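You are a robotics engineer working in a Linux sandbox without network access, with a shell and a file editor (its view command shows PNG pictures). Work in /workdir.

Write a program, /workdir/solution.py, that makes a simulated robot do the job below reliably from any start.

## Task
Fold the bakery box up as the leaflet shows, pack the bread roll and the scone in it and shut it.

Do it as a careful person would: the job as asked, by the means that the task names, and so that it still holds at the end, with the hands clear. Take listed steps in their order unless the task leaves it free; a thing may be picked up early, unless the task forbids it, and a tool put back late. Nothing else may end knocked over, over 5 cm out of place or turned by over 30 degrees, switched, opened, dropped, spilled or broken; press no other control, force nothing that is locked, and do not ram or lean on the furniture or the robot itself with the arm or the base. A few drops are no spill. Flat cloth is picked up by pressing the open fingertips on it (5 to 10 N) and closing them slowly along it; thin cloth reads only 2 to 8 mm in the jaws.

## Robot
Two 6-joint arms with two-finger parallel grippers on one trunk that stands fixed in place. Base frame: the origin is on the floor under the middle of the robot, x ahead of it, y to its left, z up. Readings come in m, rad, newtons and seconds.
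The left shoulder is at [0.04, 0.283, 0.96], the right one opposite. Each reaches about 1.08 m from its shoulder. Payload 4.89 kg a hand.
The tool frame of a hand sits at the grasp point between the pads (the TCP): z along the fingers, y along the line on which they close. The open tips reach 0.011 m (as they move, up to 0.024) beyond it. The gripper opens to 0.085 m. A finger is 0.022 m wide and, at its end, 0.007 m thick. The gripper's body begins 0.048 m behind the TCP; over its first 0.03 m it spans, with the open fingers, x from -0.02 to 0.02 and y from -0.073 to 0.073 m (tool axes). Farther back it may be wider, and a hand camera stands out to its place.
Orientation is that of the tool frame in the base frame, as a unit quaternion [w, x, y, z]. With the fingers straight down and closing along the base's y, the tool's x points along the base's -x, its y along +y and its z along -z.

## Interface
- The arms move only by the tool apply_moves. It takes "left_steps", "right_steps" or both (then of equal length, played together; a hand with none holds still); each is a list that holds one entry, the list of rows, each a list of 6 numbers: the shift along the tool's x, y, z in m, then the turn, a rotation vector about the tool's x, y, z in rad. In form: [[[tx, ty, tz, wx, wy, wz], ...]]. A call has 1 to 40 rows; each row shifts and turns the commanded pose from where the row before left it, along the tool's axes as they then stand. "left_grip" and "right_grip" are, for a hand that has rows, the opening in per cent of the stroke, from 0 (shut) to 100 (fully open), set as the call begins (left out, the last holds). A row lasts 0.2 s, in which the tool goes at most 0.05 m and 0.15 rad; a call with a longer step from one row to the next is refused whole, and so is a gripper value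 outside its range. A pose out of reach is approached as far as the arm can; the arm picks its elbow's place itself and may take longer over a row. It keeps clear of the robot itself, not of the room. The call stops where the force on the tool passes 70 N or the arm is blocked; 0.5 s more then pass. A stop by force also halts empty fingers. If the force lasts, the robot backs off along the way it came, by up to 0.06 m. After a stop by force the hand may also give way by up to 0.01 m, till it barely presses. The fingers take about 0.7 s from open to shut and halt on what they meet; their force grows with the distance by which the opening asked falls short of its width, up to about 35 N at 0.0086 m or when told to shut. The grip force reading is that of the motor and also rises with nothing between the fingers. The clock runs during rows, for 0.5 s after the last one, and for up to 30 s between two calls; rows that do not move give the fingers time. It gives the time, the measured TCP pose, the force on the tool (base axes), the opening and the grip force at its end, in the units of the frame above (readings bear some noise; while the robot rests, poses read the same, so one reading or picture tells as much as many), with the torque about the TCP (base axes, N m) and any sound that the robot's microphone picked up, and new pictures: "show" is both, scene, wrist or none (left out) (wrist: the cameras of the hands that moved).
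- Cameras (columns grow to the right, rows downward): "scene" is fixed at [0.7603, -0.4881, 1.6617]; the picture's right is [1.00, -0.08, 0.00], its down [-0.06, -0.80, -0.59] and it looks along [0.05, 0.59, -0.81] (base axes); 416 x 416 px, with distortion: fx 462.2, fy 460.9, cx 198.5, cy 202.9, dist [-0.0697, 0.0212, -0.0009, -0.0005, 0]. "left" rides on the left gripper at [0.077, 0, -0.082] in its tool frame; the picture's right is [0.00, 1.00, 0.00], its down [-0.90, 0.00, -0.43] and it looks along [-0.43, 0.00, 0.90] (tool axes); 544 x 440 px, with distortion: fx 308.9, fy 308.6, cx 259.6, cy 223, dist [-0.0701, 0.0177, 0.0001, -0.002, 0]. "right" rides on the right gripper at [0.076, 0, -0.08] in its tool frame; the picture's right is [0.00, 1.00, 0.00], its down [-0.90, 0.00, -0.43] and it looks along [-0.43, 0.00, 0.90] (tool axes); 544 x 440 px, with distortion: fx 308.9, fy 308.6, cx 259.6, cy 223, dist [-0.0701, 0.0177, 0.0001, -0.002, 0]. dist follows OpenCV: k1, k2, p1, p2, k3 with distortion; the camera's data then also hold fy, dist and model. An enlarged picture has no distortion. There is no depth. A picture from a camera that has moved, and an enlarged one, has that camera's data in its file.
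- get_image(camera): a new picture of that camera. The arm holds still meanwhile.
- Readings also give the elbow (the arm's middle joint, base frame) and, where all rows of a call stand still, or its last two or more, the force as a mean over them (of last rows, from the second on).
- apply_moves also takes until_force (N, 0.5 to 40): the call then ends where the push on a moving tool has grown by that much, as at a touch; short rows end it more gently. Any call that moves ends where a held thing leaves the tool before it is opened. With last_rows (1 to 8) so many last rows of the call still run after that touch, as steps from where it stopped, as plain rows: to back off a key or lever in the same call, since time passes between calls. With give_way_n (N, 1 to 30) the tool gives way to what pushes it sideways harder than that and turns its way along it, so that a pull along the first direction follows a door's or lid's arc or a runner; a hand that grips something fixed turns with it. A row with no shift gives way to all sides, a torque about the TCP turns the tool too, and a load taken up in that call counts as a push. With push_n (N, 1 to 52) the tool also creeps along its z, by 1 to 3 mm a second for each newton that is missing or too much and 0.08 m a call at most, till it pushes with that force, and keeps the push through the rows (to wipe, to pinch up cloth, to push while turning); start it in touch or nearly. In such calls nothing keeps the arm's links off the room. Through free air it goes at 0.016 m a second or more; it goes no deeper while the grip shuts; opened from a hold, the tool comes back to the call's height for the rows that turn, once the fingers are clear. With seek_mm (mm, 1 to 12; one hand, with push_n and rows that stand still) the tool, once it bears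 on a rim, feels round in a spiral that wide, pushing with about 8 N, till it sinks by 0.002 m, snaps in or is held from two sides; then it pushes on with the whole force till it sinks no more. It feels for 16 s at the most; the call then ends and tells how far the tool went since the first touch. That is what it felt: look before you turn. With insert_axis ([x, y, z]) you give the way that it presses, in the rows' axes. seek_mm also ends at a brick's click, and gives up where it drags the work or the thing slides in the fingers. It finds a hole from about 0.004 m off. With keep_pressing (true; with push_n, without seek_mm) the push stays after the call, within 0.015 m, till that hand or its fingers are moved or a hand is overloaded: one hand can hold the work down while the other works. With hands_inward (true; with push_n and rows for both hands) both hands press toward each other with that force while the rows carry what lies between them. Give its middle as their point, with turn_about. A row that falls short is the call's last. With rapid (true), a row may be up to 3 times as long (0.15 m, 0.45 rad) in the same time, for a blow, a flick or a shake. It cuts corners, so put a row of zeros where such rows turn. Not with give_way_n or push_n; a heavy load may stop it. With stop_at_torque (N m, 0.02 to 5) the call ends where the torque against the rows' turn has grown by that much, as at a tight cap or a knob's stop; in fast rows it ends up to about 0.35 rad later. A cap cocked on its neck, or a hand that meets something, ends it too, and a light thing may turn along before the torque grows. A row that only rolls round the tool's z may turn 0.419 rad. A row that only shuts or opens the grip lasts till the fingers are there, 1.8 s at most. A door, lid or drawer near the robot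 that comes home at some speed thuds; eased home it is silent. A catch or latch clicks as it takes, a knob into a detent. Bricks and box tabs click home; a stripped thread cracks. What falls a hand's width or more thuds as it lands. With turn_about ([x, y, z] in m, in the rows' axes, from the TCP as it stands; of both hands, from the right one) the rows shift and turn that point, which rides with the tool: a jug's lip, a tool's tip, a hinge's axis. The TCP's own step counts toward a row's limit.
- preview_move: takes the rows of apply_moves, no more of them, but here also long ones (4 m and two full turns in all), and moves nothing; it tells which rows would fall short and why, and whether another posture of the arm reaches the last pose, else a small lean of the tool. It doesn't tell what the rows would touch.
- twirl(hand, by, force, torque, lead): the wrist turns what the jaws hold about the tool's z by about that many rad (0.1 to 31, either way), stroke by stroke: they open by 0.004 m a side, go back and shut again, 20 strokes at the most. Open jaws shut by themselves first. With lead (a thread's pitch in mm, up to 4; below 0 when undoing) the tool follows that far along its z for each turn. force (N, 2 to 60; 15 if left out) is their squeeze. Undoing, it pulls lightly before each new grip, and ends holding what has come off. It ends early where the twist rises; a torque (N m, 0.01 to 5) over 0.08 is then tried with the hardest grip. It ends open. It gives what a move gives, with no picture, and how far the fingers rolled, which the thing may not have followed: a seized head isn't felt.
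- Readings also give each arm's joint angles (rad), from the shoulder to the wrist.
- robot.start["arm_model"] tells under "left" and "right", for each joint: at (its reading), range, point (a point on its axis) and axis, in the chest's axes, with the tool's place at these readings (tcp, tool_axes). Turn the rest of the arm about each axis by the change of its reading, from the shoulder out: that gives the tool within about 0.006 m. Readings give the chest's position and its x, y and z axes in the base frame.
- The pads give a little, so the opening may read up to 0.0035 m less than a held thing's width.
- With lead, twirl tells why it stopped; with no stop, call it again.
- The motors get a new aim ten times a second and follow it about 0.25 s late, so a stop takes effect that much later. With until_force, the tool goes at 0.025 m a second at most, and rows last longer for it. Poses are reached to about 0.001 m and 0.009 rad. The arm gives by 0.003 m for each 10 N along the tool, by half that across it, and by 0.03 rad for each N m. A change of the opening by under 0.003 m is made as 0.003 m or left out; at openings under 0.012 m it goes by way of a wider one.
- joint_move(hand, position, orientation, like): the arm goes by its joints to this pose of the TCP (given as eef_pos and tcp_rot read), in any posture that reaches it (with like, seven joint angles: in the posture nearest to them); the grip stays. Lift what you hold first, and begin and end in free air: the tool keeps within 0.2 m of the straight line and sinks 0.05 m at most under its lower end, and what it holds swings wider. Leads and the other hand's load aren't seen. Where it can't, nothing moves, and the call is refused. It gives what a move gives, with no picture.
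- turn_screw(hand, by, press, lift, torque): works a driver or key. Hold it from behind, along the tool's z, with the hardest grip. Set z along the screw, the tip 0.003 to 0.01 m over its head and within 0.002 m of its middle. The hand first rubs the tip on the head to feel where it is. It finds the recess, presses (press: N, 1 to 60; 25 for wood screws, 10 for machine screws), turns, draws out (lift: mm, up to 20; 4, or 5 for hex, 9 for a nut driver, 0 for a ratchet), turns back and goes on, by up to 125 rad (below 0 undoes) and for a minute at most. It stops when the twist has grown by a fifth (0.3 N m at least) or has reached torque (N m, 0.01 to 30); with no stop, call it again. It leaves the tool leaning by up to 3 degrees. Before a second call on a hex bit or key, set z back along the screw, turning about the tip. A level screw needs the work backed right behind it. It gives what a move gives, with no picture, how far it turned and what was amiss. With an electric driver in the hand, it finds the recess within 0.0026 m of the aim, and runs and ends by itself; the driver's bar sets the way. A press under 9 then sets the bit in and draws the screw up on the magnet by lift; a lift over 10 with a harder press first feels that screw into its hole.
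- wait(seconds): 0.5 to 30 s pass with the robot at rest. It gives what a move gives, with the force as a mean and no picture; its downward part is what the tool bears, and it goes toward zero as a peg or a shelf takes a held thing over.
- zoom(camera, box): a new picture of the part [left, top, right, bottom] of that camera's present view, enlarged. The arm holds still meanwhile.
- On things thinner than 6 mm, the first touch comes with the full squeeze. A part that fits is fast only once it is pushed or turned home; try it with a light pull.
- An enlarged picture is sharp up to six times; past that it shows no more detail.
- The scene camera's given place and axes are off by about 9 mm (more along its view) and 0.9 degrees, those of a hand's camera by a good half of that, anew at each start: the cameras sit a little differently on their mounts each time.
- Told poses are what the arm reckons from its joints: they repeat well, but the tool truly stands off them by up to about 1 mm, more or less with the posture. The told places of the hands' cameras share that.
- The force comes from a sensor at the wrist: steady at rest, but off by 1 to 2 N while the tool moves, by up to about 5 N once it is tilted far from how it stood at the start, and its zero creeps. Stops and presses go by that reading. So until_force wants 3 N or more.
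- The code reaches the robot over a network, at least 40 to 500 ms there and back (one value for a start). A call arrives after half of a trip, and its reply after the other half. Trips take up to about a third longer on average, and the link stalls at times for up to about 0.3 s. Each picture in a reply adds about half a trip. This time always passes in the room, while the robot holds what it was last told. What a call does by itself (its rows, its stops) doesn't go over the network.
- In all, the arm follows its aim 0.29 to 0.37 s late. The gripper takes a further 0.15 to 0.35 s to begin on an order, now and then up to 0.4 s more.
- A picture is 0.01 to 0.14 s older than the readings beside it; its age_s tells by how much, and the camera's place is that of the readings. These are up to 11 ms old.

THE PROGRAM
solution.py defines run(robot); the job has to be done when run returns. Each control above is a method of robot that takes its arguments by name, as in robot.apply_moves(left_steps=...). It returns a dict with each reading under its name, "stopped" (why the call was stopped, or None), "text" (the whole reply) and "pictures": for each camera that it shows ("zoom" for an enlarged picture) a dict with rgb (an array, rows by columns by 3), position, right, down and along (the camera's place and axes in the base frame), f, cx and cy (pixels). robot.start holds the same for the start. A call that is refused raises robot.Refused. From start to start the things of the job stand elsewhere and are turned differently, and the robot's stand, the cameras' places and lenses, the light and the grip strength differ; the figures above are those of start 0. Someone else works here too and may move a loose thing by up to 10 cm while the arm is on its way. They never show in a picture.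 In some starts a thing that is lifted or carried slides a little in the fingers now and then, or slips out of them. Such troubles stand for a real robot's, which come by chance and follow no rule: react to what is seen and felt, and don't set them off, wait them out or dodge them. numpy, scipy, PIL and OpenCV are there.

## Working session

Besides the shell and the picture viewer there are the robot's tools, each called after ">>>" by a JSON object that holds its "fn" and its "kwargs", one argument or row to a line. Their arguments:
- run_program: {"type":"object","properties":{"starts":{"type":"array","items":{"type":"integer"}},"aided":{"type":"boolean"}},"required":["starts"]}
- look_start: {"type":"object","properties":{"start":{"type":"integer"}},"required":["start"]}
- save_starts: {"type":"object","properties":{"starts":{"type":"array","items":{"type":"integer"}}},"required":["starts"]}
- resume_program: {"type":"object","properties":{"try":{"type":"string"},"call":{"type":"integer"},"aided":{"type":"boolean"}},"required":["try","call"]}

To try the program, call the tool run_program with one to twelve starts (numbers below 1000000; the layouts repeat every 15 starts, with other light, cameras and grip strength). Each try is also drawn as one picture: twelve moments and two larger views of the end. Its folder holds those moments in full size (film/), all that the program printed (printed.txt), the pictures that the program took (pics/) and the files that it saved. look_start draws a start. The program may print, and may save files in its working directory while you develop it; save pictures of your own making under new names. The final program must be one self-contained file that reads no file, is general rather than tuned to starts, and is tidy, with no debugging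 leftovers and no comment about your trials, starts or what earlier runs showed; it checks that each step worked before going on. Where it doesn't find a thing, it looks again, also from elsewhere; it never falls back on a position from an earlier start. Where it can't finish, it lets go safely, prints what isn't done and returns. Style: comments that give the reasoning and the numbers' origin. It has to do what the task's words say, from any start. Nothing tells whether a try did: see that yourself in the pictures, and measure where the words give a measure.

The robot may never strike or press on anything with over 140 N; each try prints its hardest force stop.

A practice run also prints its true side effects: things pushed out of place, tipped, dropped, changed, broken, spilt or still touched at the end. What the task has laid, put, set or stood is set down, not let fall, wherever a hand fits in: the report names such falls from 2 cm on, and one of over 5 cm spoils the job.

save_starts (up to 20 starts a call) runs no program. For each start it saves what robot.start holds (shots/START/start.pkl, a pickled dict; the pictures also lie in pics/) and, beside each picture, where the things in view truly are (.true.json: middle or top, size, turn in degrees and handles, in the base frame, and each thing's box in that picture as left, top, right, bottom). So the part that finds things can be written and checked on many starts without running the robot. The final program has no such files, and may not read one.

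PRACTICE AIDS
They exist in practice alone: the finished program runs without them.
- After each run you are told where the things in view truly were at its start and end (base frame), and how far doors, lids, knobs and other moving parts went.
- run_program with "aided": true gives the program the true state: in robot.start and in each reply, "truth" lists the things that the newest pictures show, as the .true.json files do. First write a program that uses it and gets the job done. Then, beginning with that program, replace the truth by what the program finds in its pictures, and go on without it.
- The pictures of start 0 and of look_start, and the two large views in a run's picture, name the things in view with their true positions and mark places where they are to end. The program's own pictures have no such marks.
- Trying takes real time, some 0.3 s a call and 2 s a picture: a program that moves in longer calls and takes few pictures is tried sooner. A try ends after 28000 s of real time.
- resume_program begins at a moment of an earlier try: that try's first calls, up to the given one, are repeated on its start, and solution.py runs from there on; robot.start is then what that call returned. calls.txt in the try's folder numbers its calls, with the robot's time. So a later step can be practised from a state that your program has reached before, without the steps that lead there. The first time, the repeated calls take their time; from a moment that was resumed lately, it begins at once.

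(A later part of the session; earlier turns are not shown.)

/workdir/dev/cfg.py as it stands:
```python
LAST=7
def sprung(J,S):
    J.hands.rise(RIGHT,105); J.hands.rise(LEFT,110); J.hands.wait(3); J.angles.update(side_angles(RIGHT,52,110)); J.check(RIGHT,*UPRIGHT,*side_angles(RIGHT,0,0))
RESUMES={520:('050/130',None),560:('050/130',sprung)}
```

```bash
cd /workdir && cat src/d_poses.py src/f_run.py dev/hooks.py dev/over.py
```

```text
# ------------------------------------------------------- where the fingers go
# The leans were chosen with the gripper's outline so that nothing but a
# fingertip meets the card. A negative height is a press: the arm gives by
# 1 mm for about 2.5 N.

OVERHANG = 22  # while the body is folded, the table's edge lies this far in front of the box's middle
UPRIGHT = {'front': 85, 'back': 83}  # where the walls come to rest after their first bend
EARS = [(kind, side) for kind in ('back ear', 'front ear') for side in NAME]
LID_UP = {'back': 90, 'lid': 0}      # the lid, while it is held

# A shut hand pushes a panel round. Per crease angle: the spot on the panel,
# where the gripper's body lies from there and where its camera does.
PUSHES = {
    'back': [(45, (45, 91), (0.71, 0.48, 0.5), (0, -0.7, 0.7)),
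             (65, (45, 93), (0.71, 0.46, 0.52), (0, -0.9, 0.4)),
             (90, (45, 93), (0.68, 0.4, 0.6), -Y),
             (120, (45, 93), (0.62, 0.35, 0.7), -Y),
             (146, (45, 93), (0.66, 0.25, 0.7), -Y)],
    'front': [(0, (40, -90), (0, -0.55, 0.83), X),
              (45, (40, -90), (0.05, -0.55, 0.83), X),
              (90, (45, -93), (0.25, -0.4, 0.88), X),
              (146, (48, -93), (0.45, -0.2, 0.87), X)],
    'front ear': [(0, (108, -66), (0.3, -0.28, 0.91), -Y),
                  (160, (108, -66), (0.35, -0.2, 0.91), -Y)],
    'back ear': [(0, (112, 67), (0.6, -0.15, 0.78), (1, -0.3, 0)),
                 (90, (110, 65), (0.56, -0.2, 0.8), -Y),
                 (160, (108, 65), (0.42, -0.3, 0.85), -Y)],
    'wing': [(0, (104, 163), (0.8, -0.1, 0.59), -Y),
             (90, (104, 163), (0.8, -0.25, 0.55), -Y),
             (165, (104, 163), (0.6, -0.6, 0.53), -Y)]}


def rocked(angle):
    """The blank, tipped forward over the table's edge."""
    return hinge(-OVERHANG * Y, X, angle)


def push(hand, kind, angle, others={}, rock=0, clear=0):
    """The shut fingers against a panel that stands at `angle`."""
    keys = np.array([np.hstack(key) for key in PUSHES[kind]])
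    key = np.array([np.interp(angle + rock, keys[:, 0], column) for column in keys.T])
    name = kind if kind in PANELS else (kind, hand)
    panel = rocked(rock) @ folded({**others, name: angle})[name]
    return touch(panel, (hand * key[1], key[2]), lean(hand, key[3:6], key[6:9]), clear=clear)


def beside_ear(hand, kind, walls, far):
    """The shut fingers 17 mm off an ear's outer face. Coming from `far` above,
    they keep 30 mm further out at the back, where the lid's wing stands."""
    return shift(push(hand, kind, 0, walls), *((hand * 30 * far, 20) if kind == 'back ear' else (0, -17)))


def tilted(hand, outward=0, forward=0, camera=-Y):
    """Tool axes that lean to the hand's own side and toward the front wall."""
    return lean(hand, (np.tan(outward * DEG), -np.tan(forward * DEG), 1), camera)


def clamp(hand, height, rock=0):
    """The tips on the floor, one each side of the table's edge, 62 mm apart:
    turning them about the edge rocks the blank."""
    return rocked(rock) @ tip((hand * 20, -10, CARD + height), tilted(hand, 20, camera=-X), 62, -11 * X)


def low_pin(hand, height):
    """The tips, 68 mm apart, holding the floor down from under the back wall's sweep."""
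    return tip((0, -3, CARD + height), tilted(hand, 0, 45), 68, 11 * X)


def side_pin(hand, height):
    """The tips, 50 mm apart, holding the floor down beside the front wall's sweep."""
    return tip((hand * 42, 10, CARD + height), tilted(hand, 0, 10), 50, 11 * X)


def straddle(hand, height):
    """The tips, 30 mm apart, holding the box down either side of a side crease."""
    return tip((hand * 78.3, -5, CARD + height), tilted(hand, 0, 5.7), 30, 11 * X)


def under_side(hand, angle, y, outward, forward):
    """The shut fingers under a side panel's front corner, which overhangs the
    table. It rides on their flank, 33 mm above the tips."""
    return tip((hand * (74.5 + 111.3 * np.cos(angle * DEG)), y, 111.3 * np.sin(angle * DEG) - 33),
               tilted(hand, outward, forward))


def beside_side(hand, y):
    """The shut fingers, nearly upright, just off that corner."""
    return tip((hand * 203, y, -30), tilted(hand, 20, 8))


def behind_side(hand, outer, roll, radius, outward, opening):
    """One fingertip against the inner wall, `radius` from its crease."""
    panel = folded(side_angles(hand, outer, roll))['inner', hand]
    return touch(panel, (hand * (INNER_X + radius), 0), tilted(hand, outward), opening, fingers=(hand,))


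def around_side(hand, roll, outward):
    """Pose and opening with one pad on the rolled-over inner wall, 41 mm from
    its crease, and the other 1 mm off the outer wall."""
    spot = carry(folded(side_angles(hand, 90, roll))['inner', hand], (hand * (INNER_X + 41), 0, -CARD / 2))
    opening = (82.45 - hand * spot[0]) / np.cos(outward * DEG)
    return tip(spot, tilted(hand, outward), opening, hand * opening / 2 * Y), opening


def cupping(hand, x, z):
    """The open jaws round a side that has sprung back half way, by the outer fingertip."""
    return tip((hand * x, 0, z), tilted(hand, 40), 85, -hand * 42.5 * Y)


def on_top(hand, height):
    """The shut fingers on the middle of a side wall's top."""
    return tip((hand * 78, 0, CARD + WALL + height), DOWN)


# The roll is a dome, which slides out of the jaws unless they take it by its foot.
GRIP_HEIGHT = 5
SET_HEIGHT = 13  # with the tips this high, the knuckles just clear the walls
OVER_WALL = 85   # and this high, a pastry passes 20 mm over them
# Places in the box, with the jaws' turn, that keep a pastry off the wings and the flap.
SPOTS = [(-28, 14, 0), (31, -4, 22), (-31, -4, -22), (31, 16, -22), (-31, 16, 22)]


def holding(place, height, turn, forward=0, opening=52):
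    """The jaws astride a pastry at `place`, with the tips' lowest corners at
    `height`. A leaning hand goes further over, to bring those corners to the middle."""
    R, low = rot(Z, turn) @ tilted(RIGHT, 0, forward), 11 * np.sin(forward * DEG)
    return tip((*place[:2] - low * R[:2, 0], height + low), R, opening)


def tips_height(T):
    """The `height` of such a pose."""
    return carry(T, tip_length(52) * Z)[2] - 11 * abs(T[2, 0])


def inside(place):
    return abs(place[0]) < 65 and abs(place[1]) < 42


def astride_lid(hand, height, y, outward):
    """The fingers either side of the upright lid, `height` above its crease."""
    return tip((hand * (25 + outward / 5), 51 + y, CARD / 2 + WALL + height + outward / 12),
               tilted(hand, outward, camera=X))


def astride_flap(hand, lid, flap):
    """The fingers, 6 mm apart, either side of the flap, from its far end."""
    panel = folded({**LID_UP, 'lid': lid, 'flap': flap})['flap']
    return tip(carry(panel, (hand * 25, FLAP_Y + 16, 0)), axes(-panel[:3, 1], hand * X), 6)


def on_rim(hand, height, overlap):
    """The tips, 50 mm apart, on a side wall's top, reaching `overlap` over its outer
    edge. Leaning out by 28 degrees keeps the gripper out of the flap's way."""
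    return tip((hand * 81.45, -10, CARD + WALL + height), tilted(hand, 28, camera=X), 50, (overlap - 11) * X)


def before_flap(hand, lid, flap):
    """The side of the shut fingers against the flap's far edge, 18 mm above their tips."""
    edge = carry(folded({**LID_UP, 'lid': lid, 'flap': flap})['flap'], (hand * 20, FLAP_Y + 48, 0))
    return tip(edge - (0, 13, 18), tilted(hand, camera=X))


TUCK_OPENING = 46  # so wide that the back finger stays off the lid while the front one bends the flap


def tucking(hand, forward):
    """Axes of the hand that shuts the lid, and the sign of its front finger."""
    R = tilted(hand, 0, forward, X)
    return R, -np.sign(R[1, 1])


def wiping(hand, y, z):
    R, front = tucking(hand, 0)
    return tip((hand * 20, y, z), R, TUCK_OPENING, front * (TUCK_OPENING / 2 + 3.5) * Y)


def on_flap(hand, lid, flap):
    """The front finger on the flap's outer face, 27 mm from its crease. Once the
    flap is bent past square, this lean puts the back finger on the lid."""
    R, front = tucking(hand, max(-4, lid - 59))
    panel = folded({**LID_UP, 'lid': lid, 'flap': flap})['flap']
    return touch(panel, (hand * 20, FLAP_Y + 27), R, TUCK_OPENING, fingers=(front,))


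def on_lid(hand, lid, inset, forward):
    """The back finger on the lid, `inset` from the flap's crease."""
    R, front = tucking(hand, forward)
    spot = carry(folded({**LID_UP, 'lid': lid})['lid'], (hand * 20, FLAP_Y - inset, -CARD / 2))
    return tip(spot, R, TUCK_OPENING, -front * TUCK_OPENING / 2 * Y)


def body_reach(lead):
    """The poses that ask most of the arms while the body is folded."""
    poses = [(-lead, shift(push(-lead, 'back', 0, rock=45, clear=20), -lead * 90)), (lead, clamp(lead, -5, 45)),
             (lead, shift(push(lead, 'front', 0), 0, -32, -28))]
    for hand in NAME:
        poses += [(hand, shift(beside_ear(hand, kind, UPRIGHT, True), z=60)) for kind in ('back ear', 'front ear')]
        poses += [(hand, beside_side(hand, -52)), (hand, under_side(hand, 0, -44, 30, 8))]
    return poses + [(-lead, shift(push(-lead, 'front', 62), -lead * 20, -30, 50))]


def lid_reach(packer, lead):
    """The same while one hand packs the box and the hand `lead` shuts it."""
    poses = [(-lead, astride_lid(-lead, 155, 35, 25)), (lead, astride_lid(lead, 155, 35, 0)),
             (lead, astride_flap(lead, -30, 112)), (lead, wiping(lead, 102, 200)),
             (packer, holding(SPOTS[0], 200, 0))]
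    for hand in NAME:
        poses += [(hand, shift(push(hand, 'wing', 0, LID_UP, clear=14), hand * 40)),
                  (hand, back_off(push(hand, 'wing', 70, LID_UP), 70))]
    return poses


def run(robot):
    job = Job(robot)
    left = job.work()
    if left:
        job.retreat()
        print('Not done: ' + '; '.join(left) + '.')
    else:
        print('The box is folded, packed and shut.')


# ================================================================ DEV HOOKS
import pickle, traceback, sys, time, glob
exec(open('/workdir/dev/cfg.py').read())
EDGES={0:(45,458),4:(45,498),5:(0,500),7:(0,600),8:(0,600),9:(0,650),**{k:(0,550) for k in (1,2,3,6,13)},**{k:(0,400) for k in (10,11,12,14)}}
TN={'front wall':'front','back wall':'back','lid':'lid','tuck flap':'flap'}
for _s,_n in NAME.items():
    for _k,_t in (('front ear','front ear'),('back ear','back ear'),('outer','outer wall'),('top','wall top'),('inner','inner wall'),('wing','lid wing')): TN[_n+' '+_t]=(_k,_s)
def short(k): return {'front':'F','back':'B'}.get(k,k) if isinstance(k,str) else 'lr'[k[1]>0]+{'front ear':'fe','back ear':'be','outer':'o','top':'t','inner':'i','wing':'w'}[k[0]]
def fm(v,n=0): return ' '.join('%.*f'%(n,x) for x in v)
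def fa(a,brief=True): return ' '.join('%s%.0f'%(short(k),v) for k,v in sorted(a.items(),key=lambda kv:short(kv[0])) if abs(v)>1.6 and not (brief and k[0] in('front ear','back ear','outer','top','inner') and abs(v-90)<2.5))
def fp(T): return '(%.1f %.1f %.1f y%.1f)'%(*T[:3,3],yaw_of(T))
class Spy:
    def __init__(s,robot):
        s.Refused=robot.Refused; s.r=robot; s.start=dict(robot.start); s.truth={}; s.n=0; s.out=open('trace.txt','w'); s.job=None; s.t=robot.start['time_s']; s.take(robot.start); s.shots=[]; s.prev={}; s.cpu=time.process_time()
    def take(s,rep):
        t=rep.get('truth'); s.fresh=set()
        for th in (t['things'] if isinstance(t,dict) else t or []): s.truth[th['name']]=th; s.fresh.add(th['name'])
    def box(s):
        b=s.truth.get('bakery box'); return b and flat_pose(b['centre'][0]*1000,b['centre'][1]*1000,740,b['yaw'])
    def angles(s): return {TN[k[11:]]:v['now'] for k,v in s.truth.items() if k[11:] in TN and 'now' in v}
    def pastries(s): return {k:np.array(s.truth[k]['centre'])*1000 for k in ('bread roll','scone') if k in s.truth}
    def keep(s,states,st):
        try: states.append(pickle.loads(pickle.dumps(st))); pickle.dump(states,open('states.pkl','wb'))
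        except Exception as e: s.log('  # no state',repr(e))
    def log(s,*a): print(*a,file=s.out,flush=True)
    def __getattr__(s,name):
        def call(**k):
            cpu=time.process_time()-s.cpu
            rep=getattr(s.r,name)(**k); s.n+=1; s.take(rep); s.t=rep.get('time_s',s.t); J=s.job; H=J.hands
            f=sys._getframe(1); st=[]
            while f:
                if isinstance(f.f_locals.get('self'),Job) and f.f_code.co_name not in('<lambda>',) and f.f_lineno<HOOK_LINE: st.append('%s:%d'%(f.f_code.co_name,f.f_lineno-JOB_LINE))
                f=f.f_back
            o='%d %.0f %s %s'%(s.n,s.t,{'apply_moves':'','get_image':'PIC'}.get(name,name),'>'.join(st[::-1][-3:]))
            if 'left_eef_pos' in rep:
                H.reading=rep
                for h in NAME:
                    F=H.force(h)
                    if NAME[h]+'_steps' in k or np.linalg.norm(F)>3: o+=' %s[%s] F[%s] w%.1f/%.1f'%('LR'[h>0],fm(carry(H.at(h),tip_length(H.opening(h))*Z)),fm(F,1),H.opening(h),H.squeeze(h))
            if s.box() is not None:
                cur={'a':fa({k:v for k,v in s.angles().items()})+''.join(' ~'+short(TN[k[11:]]) for k in s.truth if k[11:] in TN and k not in s.fresh and 'bakery box' in s.fresh and abs(s.truth[k]['now'])>1.6),'b':fp(inv(H.frame)@s.box())+('' if not s.truth['bakery box']['tilt'] else 't%s'%s.truth['bakery box']['tilt']),'p':' '.join(fm(v) +';' for v in s.pastries().values())}
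                o+=' | '+' '.join(v for kk,v in cur.items() if s.prev.get(kk)!=v or kk=='a'); s.prev=cur
                if 'bakery box' not in s.fresh: o+=' (old)'
            if rep.get('heard'): o+=' !!'+str(rep['heard'])
            if rep.get('stopped'): o+=' STOP '+rep['stopped']
            if cpu>2: o+=' cpu%.0f'%cpu
            s.log(o); s.cpu=time.process_time()
            return rep
        return call
class DevJob(Job):
    def picture(s,hand):
        S=s.hands.robot; v=super().picture(hand); f=sys._getframe(1); st=[]
        while f:
            if isinstance(f.f_locals.get('self'),Job): st.append(f.f_code.co_name)
            f=f.f_back
        S.shots.append(dict(n=S.n,hand=hand,step=s.step,stack=st,opening=s.hands.opening(hand),mount=s.mounts[hand].copy(),box=s.box.copy(),angles=dict(s.angles),edge=s.edge,tool=s.hands.measured(hand),
            true_box=S.box(),true_angles=S.angles(),pastries=S.pastries(),fresh=set(S.fresh),truth=dict(S.truth)))
        pickle.dump(S.shots,open('shots.pkl','wb'))
        return v
    def state(s):
        return dict({k:v for k,v in s.__dict__.items() if k not in('hands','edge_view')},H={k:v for k,v in s.hands.__dict__.items() if k not in('robot','reading','arm')},arms={h:a.__dict__ for h,a in s.hands.arm.items()},truth=s.hands.robot.truth,n=s.hands.robot.n)
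    def attempt(s,what,action):
        S=s.hands.robot; i=[p[0] for p in s.plan()].index(what) if what in [p[0] for p in s.plan()] else -1; shaken=action==s.take_stock
        if i>LAST: raise KeyboardInterrupt
        if what in s.seen: print('look:' if shaken else 'again:',what,'call',S.n,fa(s.angles),'| true',fa(S.angles()))
        def logged():
            try: action()
            except (Trouble,S.Refused): raise
            except Exception: S.log(traceback.format_exc()); print('BUG'); raise
        s.seen.add(what); s.step=i; S.log('=====',i,what,'(look)' if shaken else ''); ok=super().attempt(what,logged)
        S.keep(S.states,dict(t=S.t,state=s.state())); S.log('== done',i,'call',S.n,'box',fp(s.box),fa(s.angles)); return ok
exec(open('/workdir/dev/over.py').read())
def run(robot):
    S=Spy(robot); first=0
    if 'arm_model' not in S.start: S.start={**pickle.load(open('/workdir/shots/14/start.pkl','rb')),**S.start}
    J=DevJob(S); S.job=J
    J.step=0; exact=True; J.seen=set(); S.states=[]
    if robot.start['time_s']>0.5:
        FROM,SCRIPT=RESUMES[min(RESUMES,key=lambda t:abs(t-robot.start['time_s']))]
        ST=pickle.load(open(glob.glob('/workdir/runs/'+FROM.replace('/','_start'))[0]+'/states.pkl','rb'))
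        hit=[st for st in ST if st['t']<robot.start['time_s']+0.35][-1]; exact=abs(hit['t']-robot.start['time_s'])<0.35
        st=dict(hit['state']); J.hands.__dict__.update(st.pop('H')); [J.hands.arm[h].__dict__.update(d) for h,d in st.pop('arms').items()]; S.truth={**st.pop('truth'),**S.truth}; S.n=st.pop('n'); J.__dict__.update(st); print('resumed',exact)
        if 'clicked' not in st: J.clicked={h for h in NAME if J.bent(('outer',h),78)}
        if not exact:
            J.hands.told={h:J.hands.measured(h) for h in NAME}; J.hands.frame=shift(S.box(),z=J.box[2,3]-740); J.angles={k:v for k,v in S.angles().items() if abs(v)>2}
    what=''; J.seen=set()
    try:
        if robot.start['time_s']>0.5 and SCRIPT: SCRIPT(J,S)
        left=J.work()
        if left: J.retreat()
        print('LEFT %s'%left[0] if left else 'ALL DONE','t=%.0f'%S.t,fa(S.angles()))
    except KeyboardInterrupt: print('STOPPED t=%.0f'%S.t,fa(S.angles()))
    except Trouble as e:
        print('TROUBLE in',what,':',e,'t=%.0f call %d'%(S.t,S.n),fa(S.angles())); S.log(traceback.format_exc())
    except Exception as e:
        print('BUG in',what,repr(e)[:200]); S.log(traceback.format_exc())
# truth overrides for the parts of vision that aren't written yet
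class DevJob(DevJob):
    def true_edge(s):
        c=s.hands.robot.box()[:3,3] if not hasattr(s,'E') else None
        if c is not None:
            best=min(range(15),key=lambda k:np.linalg.norm(LAY[k]-c[:2])); a,d=EDGES[best]; s.E=flat_pose(0,0,740,a-90)@pose(d*Y)
        return s.E
    def report(s,what):
        S=s.hands.robot
        if S.box() is None: return
        e=inv(s.true_edge())@s.edge if s.edge is not None else np.eye(4)
        e=e@pose(carry(inv(s.edge),s.box[:3,3])[0]*X) if s.edge is not None else e
        S.log('  #',what,'box err',fp(inv(S.box())@s.box),'edge err %.1f z%.1f y%.2f'%(e[1,3],e[2,3],yaw_of(e)))
    def survey(s):
        S=s.hands.robot; S.box() is None or s.true_edge(); super().survey(); s.report('survey'); S.log('  # pastries',np.round(s.pastries),'walls',s.walls)
    def calibrate(s):
        super().calibrate(); s.report('calibrate'); s.hands.robot.log('  # mounts',[(m[:3,3].round(1),(turn_between(np.eye(4),m)/DEG).round(2)) for m in s.mounts.values()])
    def locate(s,view,moved=()):
        S=s.hands.robot; ok=super().locate(view,moved); T=S.angles()
        q=borne_out(view,s.box,s.angles)
        S.log('  # locate',ok,'q%.2f'%q,*([] if S.box() is None else ['err',fp(inv(S.box())@s.box),' '.join('%s%.0f/%.0f'%(short(k),v,T.get(k,999)) for k,v in s.angles.items() if abs(v-T.get(k,999))>3)]))
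        return ok
    def pastries_in(s,view,place,reach):
        S=s.hands.robot; f=super().pastries_in(view,place,reach); P=[carry(inv(s.box),q) for q in S.pastries().values()]
        S.log('  # pastries reach',reach,'seen',[fm(p[:2]) for p in f],'true',[fm(p) for p in P]); return f
EXTRA=('straight','side','wing','shut')
import json
LAY={}
for k in range(15):
    for f in glob.glob(f'/workdir/shots/{k}/pics/*.true.json'):
        for t in json.load(open(f))['things']:
            if t['name']=='bakery box': LAY[k]=np.array(t['centre'][:2])*1000
```

```bash
cd /workdir && sed -n 1,420p src/e_job.py
```

```text
# ---------------------------------------------------------------------- the job

class Job:
    def __init__(self, robot):
        self.hands = Hands(robot)
        self.mounts = {hand: np.eye(4) for hand in NAME}  # true camera poses against the told ones
        self.angles = {}     # the creases, as last seen or expected
        self.edge = None     # the table's front edge, and the view that it is taken from
        self.edge_view = None
        self.walls = []      # planes that the arms keep behind
        self.pastries = []   # where those that aren't packed were last seen, in the base frame
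        self.packed = []     # where the others lie, in the box's frame
        self.carrier = None  # the hand that holds a pastry
        self.clicked = set()  # the sides whose tabs were heard to go home
        self.table_felt = False
        self.lead = RIGHT    # the hand that takes the first part in a stage
        self.stand = None    # the blank's place for folding, in the edge's frame
        self.berth = None    # the box's place for packing and shutting

    @property
    def box(self):
        return self.hands.frame

    def strain(self, hand, T):
        return self.hands.arm[hand].strain(T, self.walls)

    # ------------------------------------------------------------------ looking

    def picture(self, hand):
        reply = self.hands.note(self.hands.robot.get_image(camera=NAME[hand]))
        return View(reply['pictures'][NAME[hand]], self.hands.opening(hand), self.mounts[hand])

    def look(self, hand, target, distance, headings, slants=(0, 10, 20, 30, 45), height=220):
        """A picture of a point of the base frame, from the first of these
        directions that the arm takes comfortably."""
        poses = [eye(target, distance, heading, slant) for slant in slants for heading in headings]
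        best = min(range(len(poses)), key=lambda i: self.strain(hand, poses[i]) + 0.5 * i / len(poses))
        self.hands.reach(hand, inv(self.box) @ poses[best], height, grip=85)
        self.hands.grip(hand, 85)
        return self.picture(hand)

    def look_at_box(self, hand, distance=340, turn=0, slants=(8, 18, 30, 40), aim=(0, 30, 0)):
        self.park(-hand)
        heading = yaw_of(self.box) + 90 + turn
        return self.look(hand, carry(self.box, aim), distance, (heading, heading + hand * 30), slants)

    def park(self, hand):
        """Out of the way, beside the box and above the open lid's wings."""
        x, y, z = self.box[:3, 3]
        spots = [pose((np.clip(x - 80, 440, 540), y - hand * aside, z + 250), axes(-Z, -X)) for aside in (340, 300, 260)]
        spot = min(spots, key=lambda spot: self.strain(hand, spot))
        if gap(spot, self.hands.told[hand])[0] > 60:
            self.hands.reach(hand, inv(self.box) @ spot, 220, grip=85)

    def survey(self):
        """Find the blank, the table and the pastries."""
        hands = self.hands
        # The hands start some 0.3 m above the work; from 0.15 m higher a camera takes in half the table.
        level = np.mean([hands.told[hand][2, 3] for hand in NAME]) - 280
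        for ahead in (650, 800, 500):
            hands.frame = flat_pose(ahead, 0, level, 0)
            views = [self.look(hand, np.array([ahead, -hand * 230, level]), 500, (0,), (10, 20, 30), 350)
                     for hand in NAME]
            score, box = max((search_card([view], {}, shift(hands.frame, z=z), 400, range(0, 360, 6))
                              for view in views for z in range(-100, 101, 25)), key=lambda found: found[0])
            if score > 0.33:
                break
        else:
            raise Trouble('the blank is nowhere to be seen')
        hands.frame, _ = fit(views, lambda x: (box @ flat_pose(*x), {}), np.array([20, 20, 30, 5]), WIDE_SPANS)
        self.find_table(views)
        self.search_pastries()

    def find_table(self, views):
        """Its front edge: roughly from the first views, then from right above it."""
        centre = self.box[:3, 3]
        edges = [find_edge(view, centre) for view in views]
        for rough in [edge for edge in edges if edge is not None] + [flat_pose(*centre - 150 * X, -90)]:
            target = carry(rough, (carry(inv(rough), centre)[0], 120, 0))
            hand = LEFT if target[1] > 0 else RIGHT
            self.park(-hand)
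            view = self.look(hand, target, 400, yaw_of(rough) + 90 + np.array([0, 30, -30, 60, -60]), (8, 13))
            self.edge, self.edge_view = find_edge(view, centre), view
            if self.edge is not None and carry(inv(self.edge), view.camera[:3, 3])[1] > 0:
                break
        else:
            raise Trouble("the table's edge is not to be seen")
        # A wall may stand at either end of the table, unless the robot itself is there.
        for side, end in zip((LEFT, RIGHT), table_ends(views + [view], self.edge)):
            normal = side * self.edge[:3, 0]
            offset = normal @ carry(self.edge, end * X)
            if offset > normal @ self.hands.arm[side].points[0] + 100:
                self.walls.append((normal, offset))

    def search_pastries(self):
        """Their rough places; the table is searched till both are accounted for."""
        middle = carry(inv(self.edge), self.box[:3, 3])[0]
        spots = [(RIGHT, 330, 220), (LEFT, -330, 220), (RIGHT, 200, 380), (LEFT, -200, 380), (RIGHT, 150, 100)]
        for hand, along, depth in spots:
            target = carry(self.edge, (middle + along, depth, 30))
            self.park(-hand)
            view = self.look(hand, target, 420, (yaw_of(self.edge) + 90, 0), (10, 25, 35, 45))
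            for place in find_pastries(view, target, 330):
                on_table = 10 < carry(inv(self.edge), place)[1] < 500
                known = self.pastries + [carry(self.box, spot) for spot in self.packed]
                if on_table and len(known) < 2 and all(np.linalg.norm(place - other) > 45 for other in known):
                    self.pastries.append(place)
            if len(self.pastries + self.packed) == 2:
                return
        raise Trouble('the two pastries are not to be seen')

    def locate(self, view, moved=()):
        """Take the box's pose and its creases' angles from a view, if it shows them."""
        square = [name for side in self.clicked for name in ('front', 'back', ('front ear', side), ('back ear', side),
                                                             ('top', side), ('inner', side))]
        guesses = [{**self.angles, **dict.fromkeys(square, 89.5)}]
        if 'lid' in moved and self.bent('lid', 70):  # a lid whose flap has missed springs back to 55 degrees
            guesses.append({**guesses[0], 'lid': 55, 'flap': 50})

        def readings(box, guess):
            return [read_box(view, start, guess, moved, square) for start in likely_poses(view, box, guess)]

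        found = [reading for guess in guesses for reading in readings(self.box, guess)]
        if max(share for *_, share in found) < 0.78:  # it may be further off than that search reaches
            for guess in guesses:
                score, rough = search_card([view], guess, self.box, 130, range(-60, 61, 4))
                found += readings(rough, guess)
                # A flat blank's silhouette is proof enough, which helps till the cameras are calibrated.
                if not guess and score > 0.33:
                    found.append((rough, guess, 0.58))
        box, angles, share = max(found, key=lambda reading: reading[2])
        # A shut box has so plain an outline that a half open one bears out 0.7 of it.
        if share < (0.78 if angles.get('lid', 0) > 70 else 0.58):
            return False
        self.hands.frame, self.angles = box, angles
        return True

    def check(self, hand, *moved):
        """Look at the box after the creases `moved` were worked on. Where it isn't made out,
        or one of them seems to have failed, a view from elsewhere decides."""
        expected, view = self.angles, self.look_at_box(hand)
        located = self.locate(view, moved)
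        if located and all(abs(self.angles[name] - expected[name]) < 15 for name in moved if name in expected):
            return view
        first, self.angles = self.angles, expected
        for hand, distance, turn in ((hand, 380, hand * 40), (-hand, 440, 0)):
            other = self.look_at_box(hand, distance, turn, (25, 35, 15))
            if self.locate(other, moved):
                return other
        if not located:
            raise Trouble('the box is not to be made out')
        self.angles = first
        return view

    def calibrate(self):
        """The cameras sit some 5 mm and 0.5 degrees off their told poses, which is 10 mm on
        the table. Views of the flat blank from three sides only agree once that is undone."""
        views = {}
        for hand in (LEFT, RIGHT):
            views[hand] = []
            for turn, distance in ((-65, 400), (65, 400), (0, 330)):
                views[hand].append(self.look_at_box(hand, distance, turn, (5, 15, 25, 35), (0, 70, 0)))
        self.locate(views[RIGHT][-1])
        box = self.box

        def model(x):
            for hand, error in zip(NAME, x[3:].reshape(2, 6)):
                self.mounts[hand][:] = pose(error[:3], cv2.Rodrigues(error[3:] * DEG)[0])
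            return box @ flat_pose(x[0], x[1], 0, x[2]), {}

        scales = np.array([15, 15, 2] + [5, 5, 5, 0.6, 0.6, 0.6] * 2)
        self.hands.frame, _ = fit(views[LEFT] + views[RIGHT], model, scales, WIDE_SPANS)
        edge = find_edge(self.edge_view, self.box[:3, 3])
        if edge is not None:
            self.edge = edge

    # ----------------------------------------------------------- moving the box

    def room(self, box):
        """How far the card keeps from the pastries' board, whose corners lie 75 mm from them."""
        points = rim(box, self.angles)[:, None, :2]
        return np.linalg.norm(points - np.array(self.pastries)[:, :2], axis=2).min() - 75

    def choose_place(self, reach, leads, stands):
        """Where the arms take a stage's poses best: the place in the edge's frame, with
        one of the given (depth, turn), and which hand is to lead."""
        here = carry(inv(self.edge), self.box[:3, 3])[0]
        poses = {lead: reach(lead) for lead in leads}

        def cost(choice):
            box = self.edge @ choice[0]
            distance, turn = gap(box, self.box)
            return (sum(self.strain(hand, box @ T) for hand, T in poses[choice[1]])
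                    + max(0, 1 - self.room(box) / 40) ** 2 + distance / 2000 + turn / 200)

        def best(middle, offsets):
            return min(((flat_pose(middle + along, depth, 0, turn), lead)
                        for along in offsets for depth, turn in stands for lead in leads), key=cost)

        return best(best(here, range(-180, 181, 90))[0][0, 3], (0, -25, 25, -50, 50))

    def drag_path(self, goal):
        """Poses of the box on its way to the goal: by way of a point that keeps it off
        the board, and without swinging it further back, where the leaflet stands."""
        def depth(box):
            return carry(inv(self.edge), rim(box, self.angles))[:, 1].max()

        def leg(start, end):
            # Two fingertips turn the box only while it slides, by a degree in 4 mm. Where
            # the way is too short for that, they go round small circles as well.
            distance, angle = gap(start, end)
            laps = np.ceil(4 * angle / (2 * np.pi * 12)) if distance < 4 * angle - 4 else 0
            return [pose(self.edge[:3, :3] @ (12 * Y - rot(Z, 360 * laps * t) @ (12 * Y))) @ blend(start, end, t)
                    for t in np.linspace(0, 1, int(10 * laps or 6) + 1)[1:]]

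        room, limit = min(15, self.room(self.box), self.room(goal)), max(depth(self.box), depth(goal))

        def cost(way):
            return (max(room - self.room(box) for box in way) + max(depth(box) - limit for box in way) / 2
                    + sum(gap(*step)[0] for step in zip([self.box] + way, way)) / 50)

        vias = [pose(blend(self.box, goal, moved)[:3, 3] + aside * self.edge[:3, 0],
                     blend(self.box, goal, turned)[:3, :3])
                for moved in (0.5, 0, 1) for turned in (0.5, 0, 1) for aside in (0, -50, 50)]
        return min([leg(self.box, goal)] + [leg(self.box, via) + leg(via, goal) for via in vias], key=cost)

    def drag(self, goal):
        """Two fingertips press on the floor with about 15 N, which holds better
        on card than card does on the table, and slide the box."""
        hands, flat = self.hands, not self.angles
        opening, spot = (76, 10 * Y) if flat else (56, -8 * Y)
        # The tips lose about 6 % of the way and a quarter of the turn by slipping.
        wanted = inv(self.box) @ goal
        beyond = flat_pose(*1.06 * wanted[:3, 3], 1.3 * yaw_of(wanted) + np.clip(yaw_of(wanted), -0.7, 0.7))
        moves = [inv(self.box) @ box for box in self.drag_path(self.box @ beyond)]
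        grips = [(hand, tip(spot + CARD * Z, rot(Z, turn) @ DOWN, opening))
                 for turn in ((0, 180) if flat else (0,)) for hand in (RIGHT, LEFT)]
        hand, press = min(grips, key=lambda grip: round(sum(
            self.strain(grip[0], shift(self.box @ move @ grip[1], z=z))
            for move in (np.eye(4), moves[len(moves) // 2], moves[-1]) for z in (0, 140)), 1))
        self.park(-hand)
        hands.reach(hand, shift(press, z=90), 150, grip=opening)
        if not self.table_felt:
            self.feel_table(hand, press)
        press = shift(press, z=-6)
        hands.go(hand, shift(press, z=12), step=25)
        hands.go(hand, press, step=5, rest=1)
        hands.go(hand, *[move @ press for move in moves], step=10, turn=2.5, rest=1)
        hands.go(hand, shift(moves[-1] @ press, z=20), step=10)
        hands.frame = self.box @ wanted
        return hand

    def feel_down(self, hand, start, depth):
        """Lower the hand till it touches. Returns the tool's pose at which the touch begins."""
        hands = self.hands
        hands.go(hand, start, step=25, rest=3)
        free = hands.force(hand)[2]
        if hands.go(hand, shift(start, z=-depth), step=2.5, until=3):
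            return None
        hands.go(hand, shift(hands.aim(hand), z=-1), rest=3)
        return shift(hands.at(hand), z=(hands.force(hand)[2] - free) / 30)

    def feel_table(self, hand, press):
        touched = self.feel_down(hand, shift(press, z=25), 55)
        if touched is None:
            raise Trouble('the table is not where it was seen')
        error = touched[2, 3] - press[2, 3]
        self.hands.frame, self.edge = shift(self.box, z=error), shift(self.edge, z=error)
        self.pastries = [place + error * Z for place in self.pastries]
        self.table_felt = True

    def lies_at(self, place, along, across):
        """Whether the flat blank's ends would lie within `along` and `across` the
        edge of where they do at `place`, which is given in the edge's frame."""
        ends = np.array([-190 * X, 190 * X])
        return np.all(np.abs(carry(inv(self.edge @ place) @ self.box, ends) - ends)[:, :2] < (along, across))

    def bring_to(self, place, along, across):
        for _ in range(6):
            if self.lies_at(place, along, across):
                return
            goal = self.edge @ place
            self.check(self.drag(blend(self.box, goal, 75 / max(75, gap(self.box, goal)[1]))))
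        raise Trouble('the box does not slide to where it is wanted')

    def set_up(self):
        if self.stand is None:
            # The hand whose shoulder lies more in front of the box leads.
            self.lead = LEFT if yaw_of(self.edge) < -105 else RIGHT
            place, _ = self.choose_place(body_reach, [self.lead], [(OVERHANG, 0)])
            spot = carry(self.edge, place[:3, 3])
            # The blank stays well on the table till the cameras can be trusted.
            self.bring_to(shift(place, y=40), 35, 30)
            self.calibrate()
            self.stand = pose((carry(inv(self.edge), spot)[0], OVERHANG, 0))
        self.bring_to(self.folding_place(), 15, 4)

    def folding_place(self):
        """Rocking the blank turns it by 2 degrees and draws it 2 mm toward the robot."""
        return shift(self.stand, y=-2) if self.angles else self.stand @ flat_pose(0, 0, 0, -2 * self.lead)

    def at_edge(self):
        return self.stand is not None and self.lies_at(self.folding_place(), 30, 10.5)

    # -------------------------------------------------------- folding the body

    def swing(self, hand, kind, start, end, others=lambda angle: {}):
        steps = np.linspace(start, end, 2 + int(abs(end - start) / 7))
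        self.hands.go(hand, *[push(hand, kind, angle, others(angle)) for angle in steps], step=10, rest=2)

    def press(self, hand, where, depth, opening, height=110):
        """Bring the tips over where(hand, 0) and press them down by `depth`."""
        if self.hands.aim(-hand)[2, 3] > 170:  # it has just had a look
            self.park(-hand)
        self.hands.reach(hand, where(hand, 20), height, grip=opening)
        self.hands.go(hand, where(hand, 5), where(hand, -depth), step=6, rest=1)

    def back_wall(self):
        """The back wall lies on the table, out of a finger's reach. One hand rocks
        the blank over the edge, the other goes in behind the wall and keeps it up
        while the floor is laid down again."""
        hands, holder, hand = self.hands, self.lead, -self.lead
        entry = push(hand, 'back', 0, rock=45, clear=20)
        self.press(holder, clamp, 5, 62)
        hands.reach(hand, shift(entry, hand * 90), 0, grip=0)
        hands.go(holder, *[clamp(holder, -5, rock) for rock in np.linspace(0, 45, 12)], step=4, rest=2)
        hands.go(hand, entry, push(hand, 'back', 0, rock=45, clear=9), step=20, rest=2)
        rocks = np.linspace(45, 0, 13)
        hands.together({holder: [clamp(holder, rock / 15 - 8, rock) for rock in rocks],
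                        hand: [push(hand, 'back', 70 * (1 - rock / 45), rock=rock) for rock in rocks]}, rest=2)
        # The clamp is in the wall's way from 85 degrees on. A first set lets the
        # wall stand while the holder changes to a flatter hold.
        self.swing(hand, 'back', 70, 82)
        hands.wait(5)
        self.swing(hand, 'back', 82, 55)
        hands.go(hand, push(hand, 'back', 45, clear=14))
        hands.go(holder, clamp(holder, 30))
        self.press(holder, low_pin, 9, 68, 0)
        self.swing(hand, 'back', 55, 155)
        hands.wait(12)
        self.swing(hand, 'back', 155, 80)
        self.angles.update({'back': 83, 'lid': -16, ('back ear', LEFT): -7, ('back ear', RIGHT): -7})
        hands.go(hand, shift(hands.aim(hand), hand * 100, 10, 40))
        hands.go(holder, low_pin(holder, 15))
        self.check(holder, 'back', 'lid')

    def front_wall(self):
        """The front wall overhangs the table, so a finger gets under it."""
        hands, hand = self.hands, self.lead
        start = push(hand, 'front', 0)
        hands.reach(hand, shift(start, hand * 60, -32, 110), 110, grip=0)
        self.press(-hand, side_pin, 9, 50)
        hands.go(hand, shift(start, 0, -32, 60), shift(start, 0, -32, -28), shift(start, 0, -5, -28))
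        hands.go(hand, start, step=8, rest=2)
        self.swing(hand, 'front', 0, 150)
        hands.wait(12)
        self.swing(hand, 'front', 150, 70)
        self.angles.update({'front': 85, ('front ear', LEFT): -7, ('front ear', RIGHT): -7})
        hands.go(hand, shift(hands.aim(hand), 0, -15, 60), shift(hands.aim(hand), hand * 80, -15, 80))
        self.check(-hand, 'front')

    def hold_side(self, hand):
        self.press(hand, straddle, 9, 30)

    def ear(self, hand, kind):
        hands, wall = self.hands, kind.split()[0]

        def walls(angle):
            # On a wall that leans inward the ear would scrape the floor and catch
            # in the slot, so the finger takes it along a rising path.
            return {wall: np.interp(angle, (0, 70), (self.angles[wall], min(self.angles[wall], 74)))}

        hands.reach(hand, beside_ear(hand, kind, walls(0), True), 120, grip=0)
        hands.go(hand, beside_ear(hand, kind, walls(0), False), push(hand, kind, 0, walls(0)), step=15)
        self.swing(hand, kind, 0, 152, walls)
        hands.wait(5)
        self.swing(hand, kind, 152, 65, walls)
        self.angles[kind, hand] = 88
        hands.go(hand, back_off(hands.aim(hand), 70))

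    def straighten(self, hand, kind):
        """Bending the ears lets the walls sag outward. A wall under 84 degrees
        holds its ears so high that a side can't roll over them."""
        hands, start = self.hands, min(self.angles[kind], 82) - 20
        x, y, z = {'front': (20, -30, 50), 'back': (110, 10, 30)}[kind]
        away = shift(push(hand, kind, start), hand * x, y, z)
        hands.reach(hand, away, 120, grip=0)
        hands.go(hand, push(hand, kind, start))
        self.swing(hand, kind, start, 95)
        hands.wait(3)
        self.swing(hand, kind, 95, start)
        self.angles[kind] = 85
        hands.go(hand, away, shift(away, hand * 190 - away[0, 3], -away[1, 3], 40))  # round the lid's wing

    def raise_side(self, hand):
        """Lift the side by its overhanging corner, push it up against the ears
        and roll the inner wall over them."""
        # The finger, 22 mm wide, has to pass the table's edge and still reach under the corner, at y = -46.
        hands, edge = self.hands, -carry(inv(self.edge) @ self.box, hand * 200 * X)[1]
        y = np.clip(edge - 17, -47, -43)
        hands.reach(hand, shift(beside_side(hand, y - 7), z=42), 110, grip=0)
        if not hands.go(hand, beside_side(hand, y - 7), step=5, until=6):
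            raise Trouble("a finger meets the table's edge")
        hands.go(hand, beside_side(hand, y), under_side(hand, 0, y, 30, 8), step=6, turn=4, rest=1)
        lift = [(10, y, 30, 8), (20, y, 33, 8), (28, -40, 38, 6), (37, -20, 43, 3)]
        hands.go(hand, *[under_side(hand, *key) for key in lift], behind_side(hand, 45, 0, 28, 45, 0), step=10, rest=1)
        hands.go(hand, behind_side(hand, 50, 0, 28, 45, 48), grip=48, step=8, rest=2)
        over = [(60, 0, 32, 45), (75, 0, 36, 45), (90, 0, 38, 45), (90, 15, 38, 45), (90, 30, 36, 45),
                (90, 45, 34, 45), (90, 60, 32, 45), (90, 75, 30, 45), (90, 90, 29, 45), (90, 100, 31, 40),
                (90, 110, 35, 35), (90, 122, 42, 25)]
        hands.go(hand, *[behind_side(hand, *key, 48) for key in over], step=8, rest=2)

    def catch_side(self, hand):
        """A side that didn't lock stands half up. The outer finger pushes it
        upright before the inner one rolls it over the ears again."""
        self.hands.reach(hand, cupping(hand, 165, 40), 120, grip=85)
        self.hands.go(hand, cupping(hand, 135, 16), cupping(hand, 100, 18), cupping(hand, 83, 22), step=8, rest=1)
        for roll, outward in ((75, 40), (95, 38), (110, 33), (122, 25)):
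```

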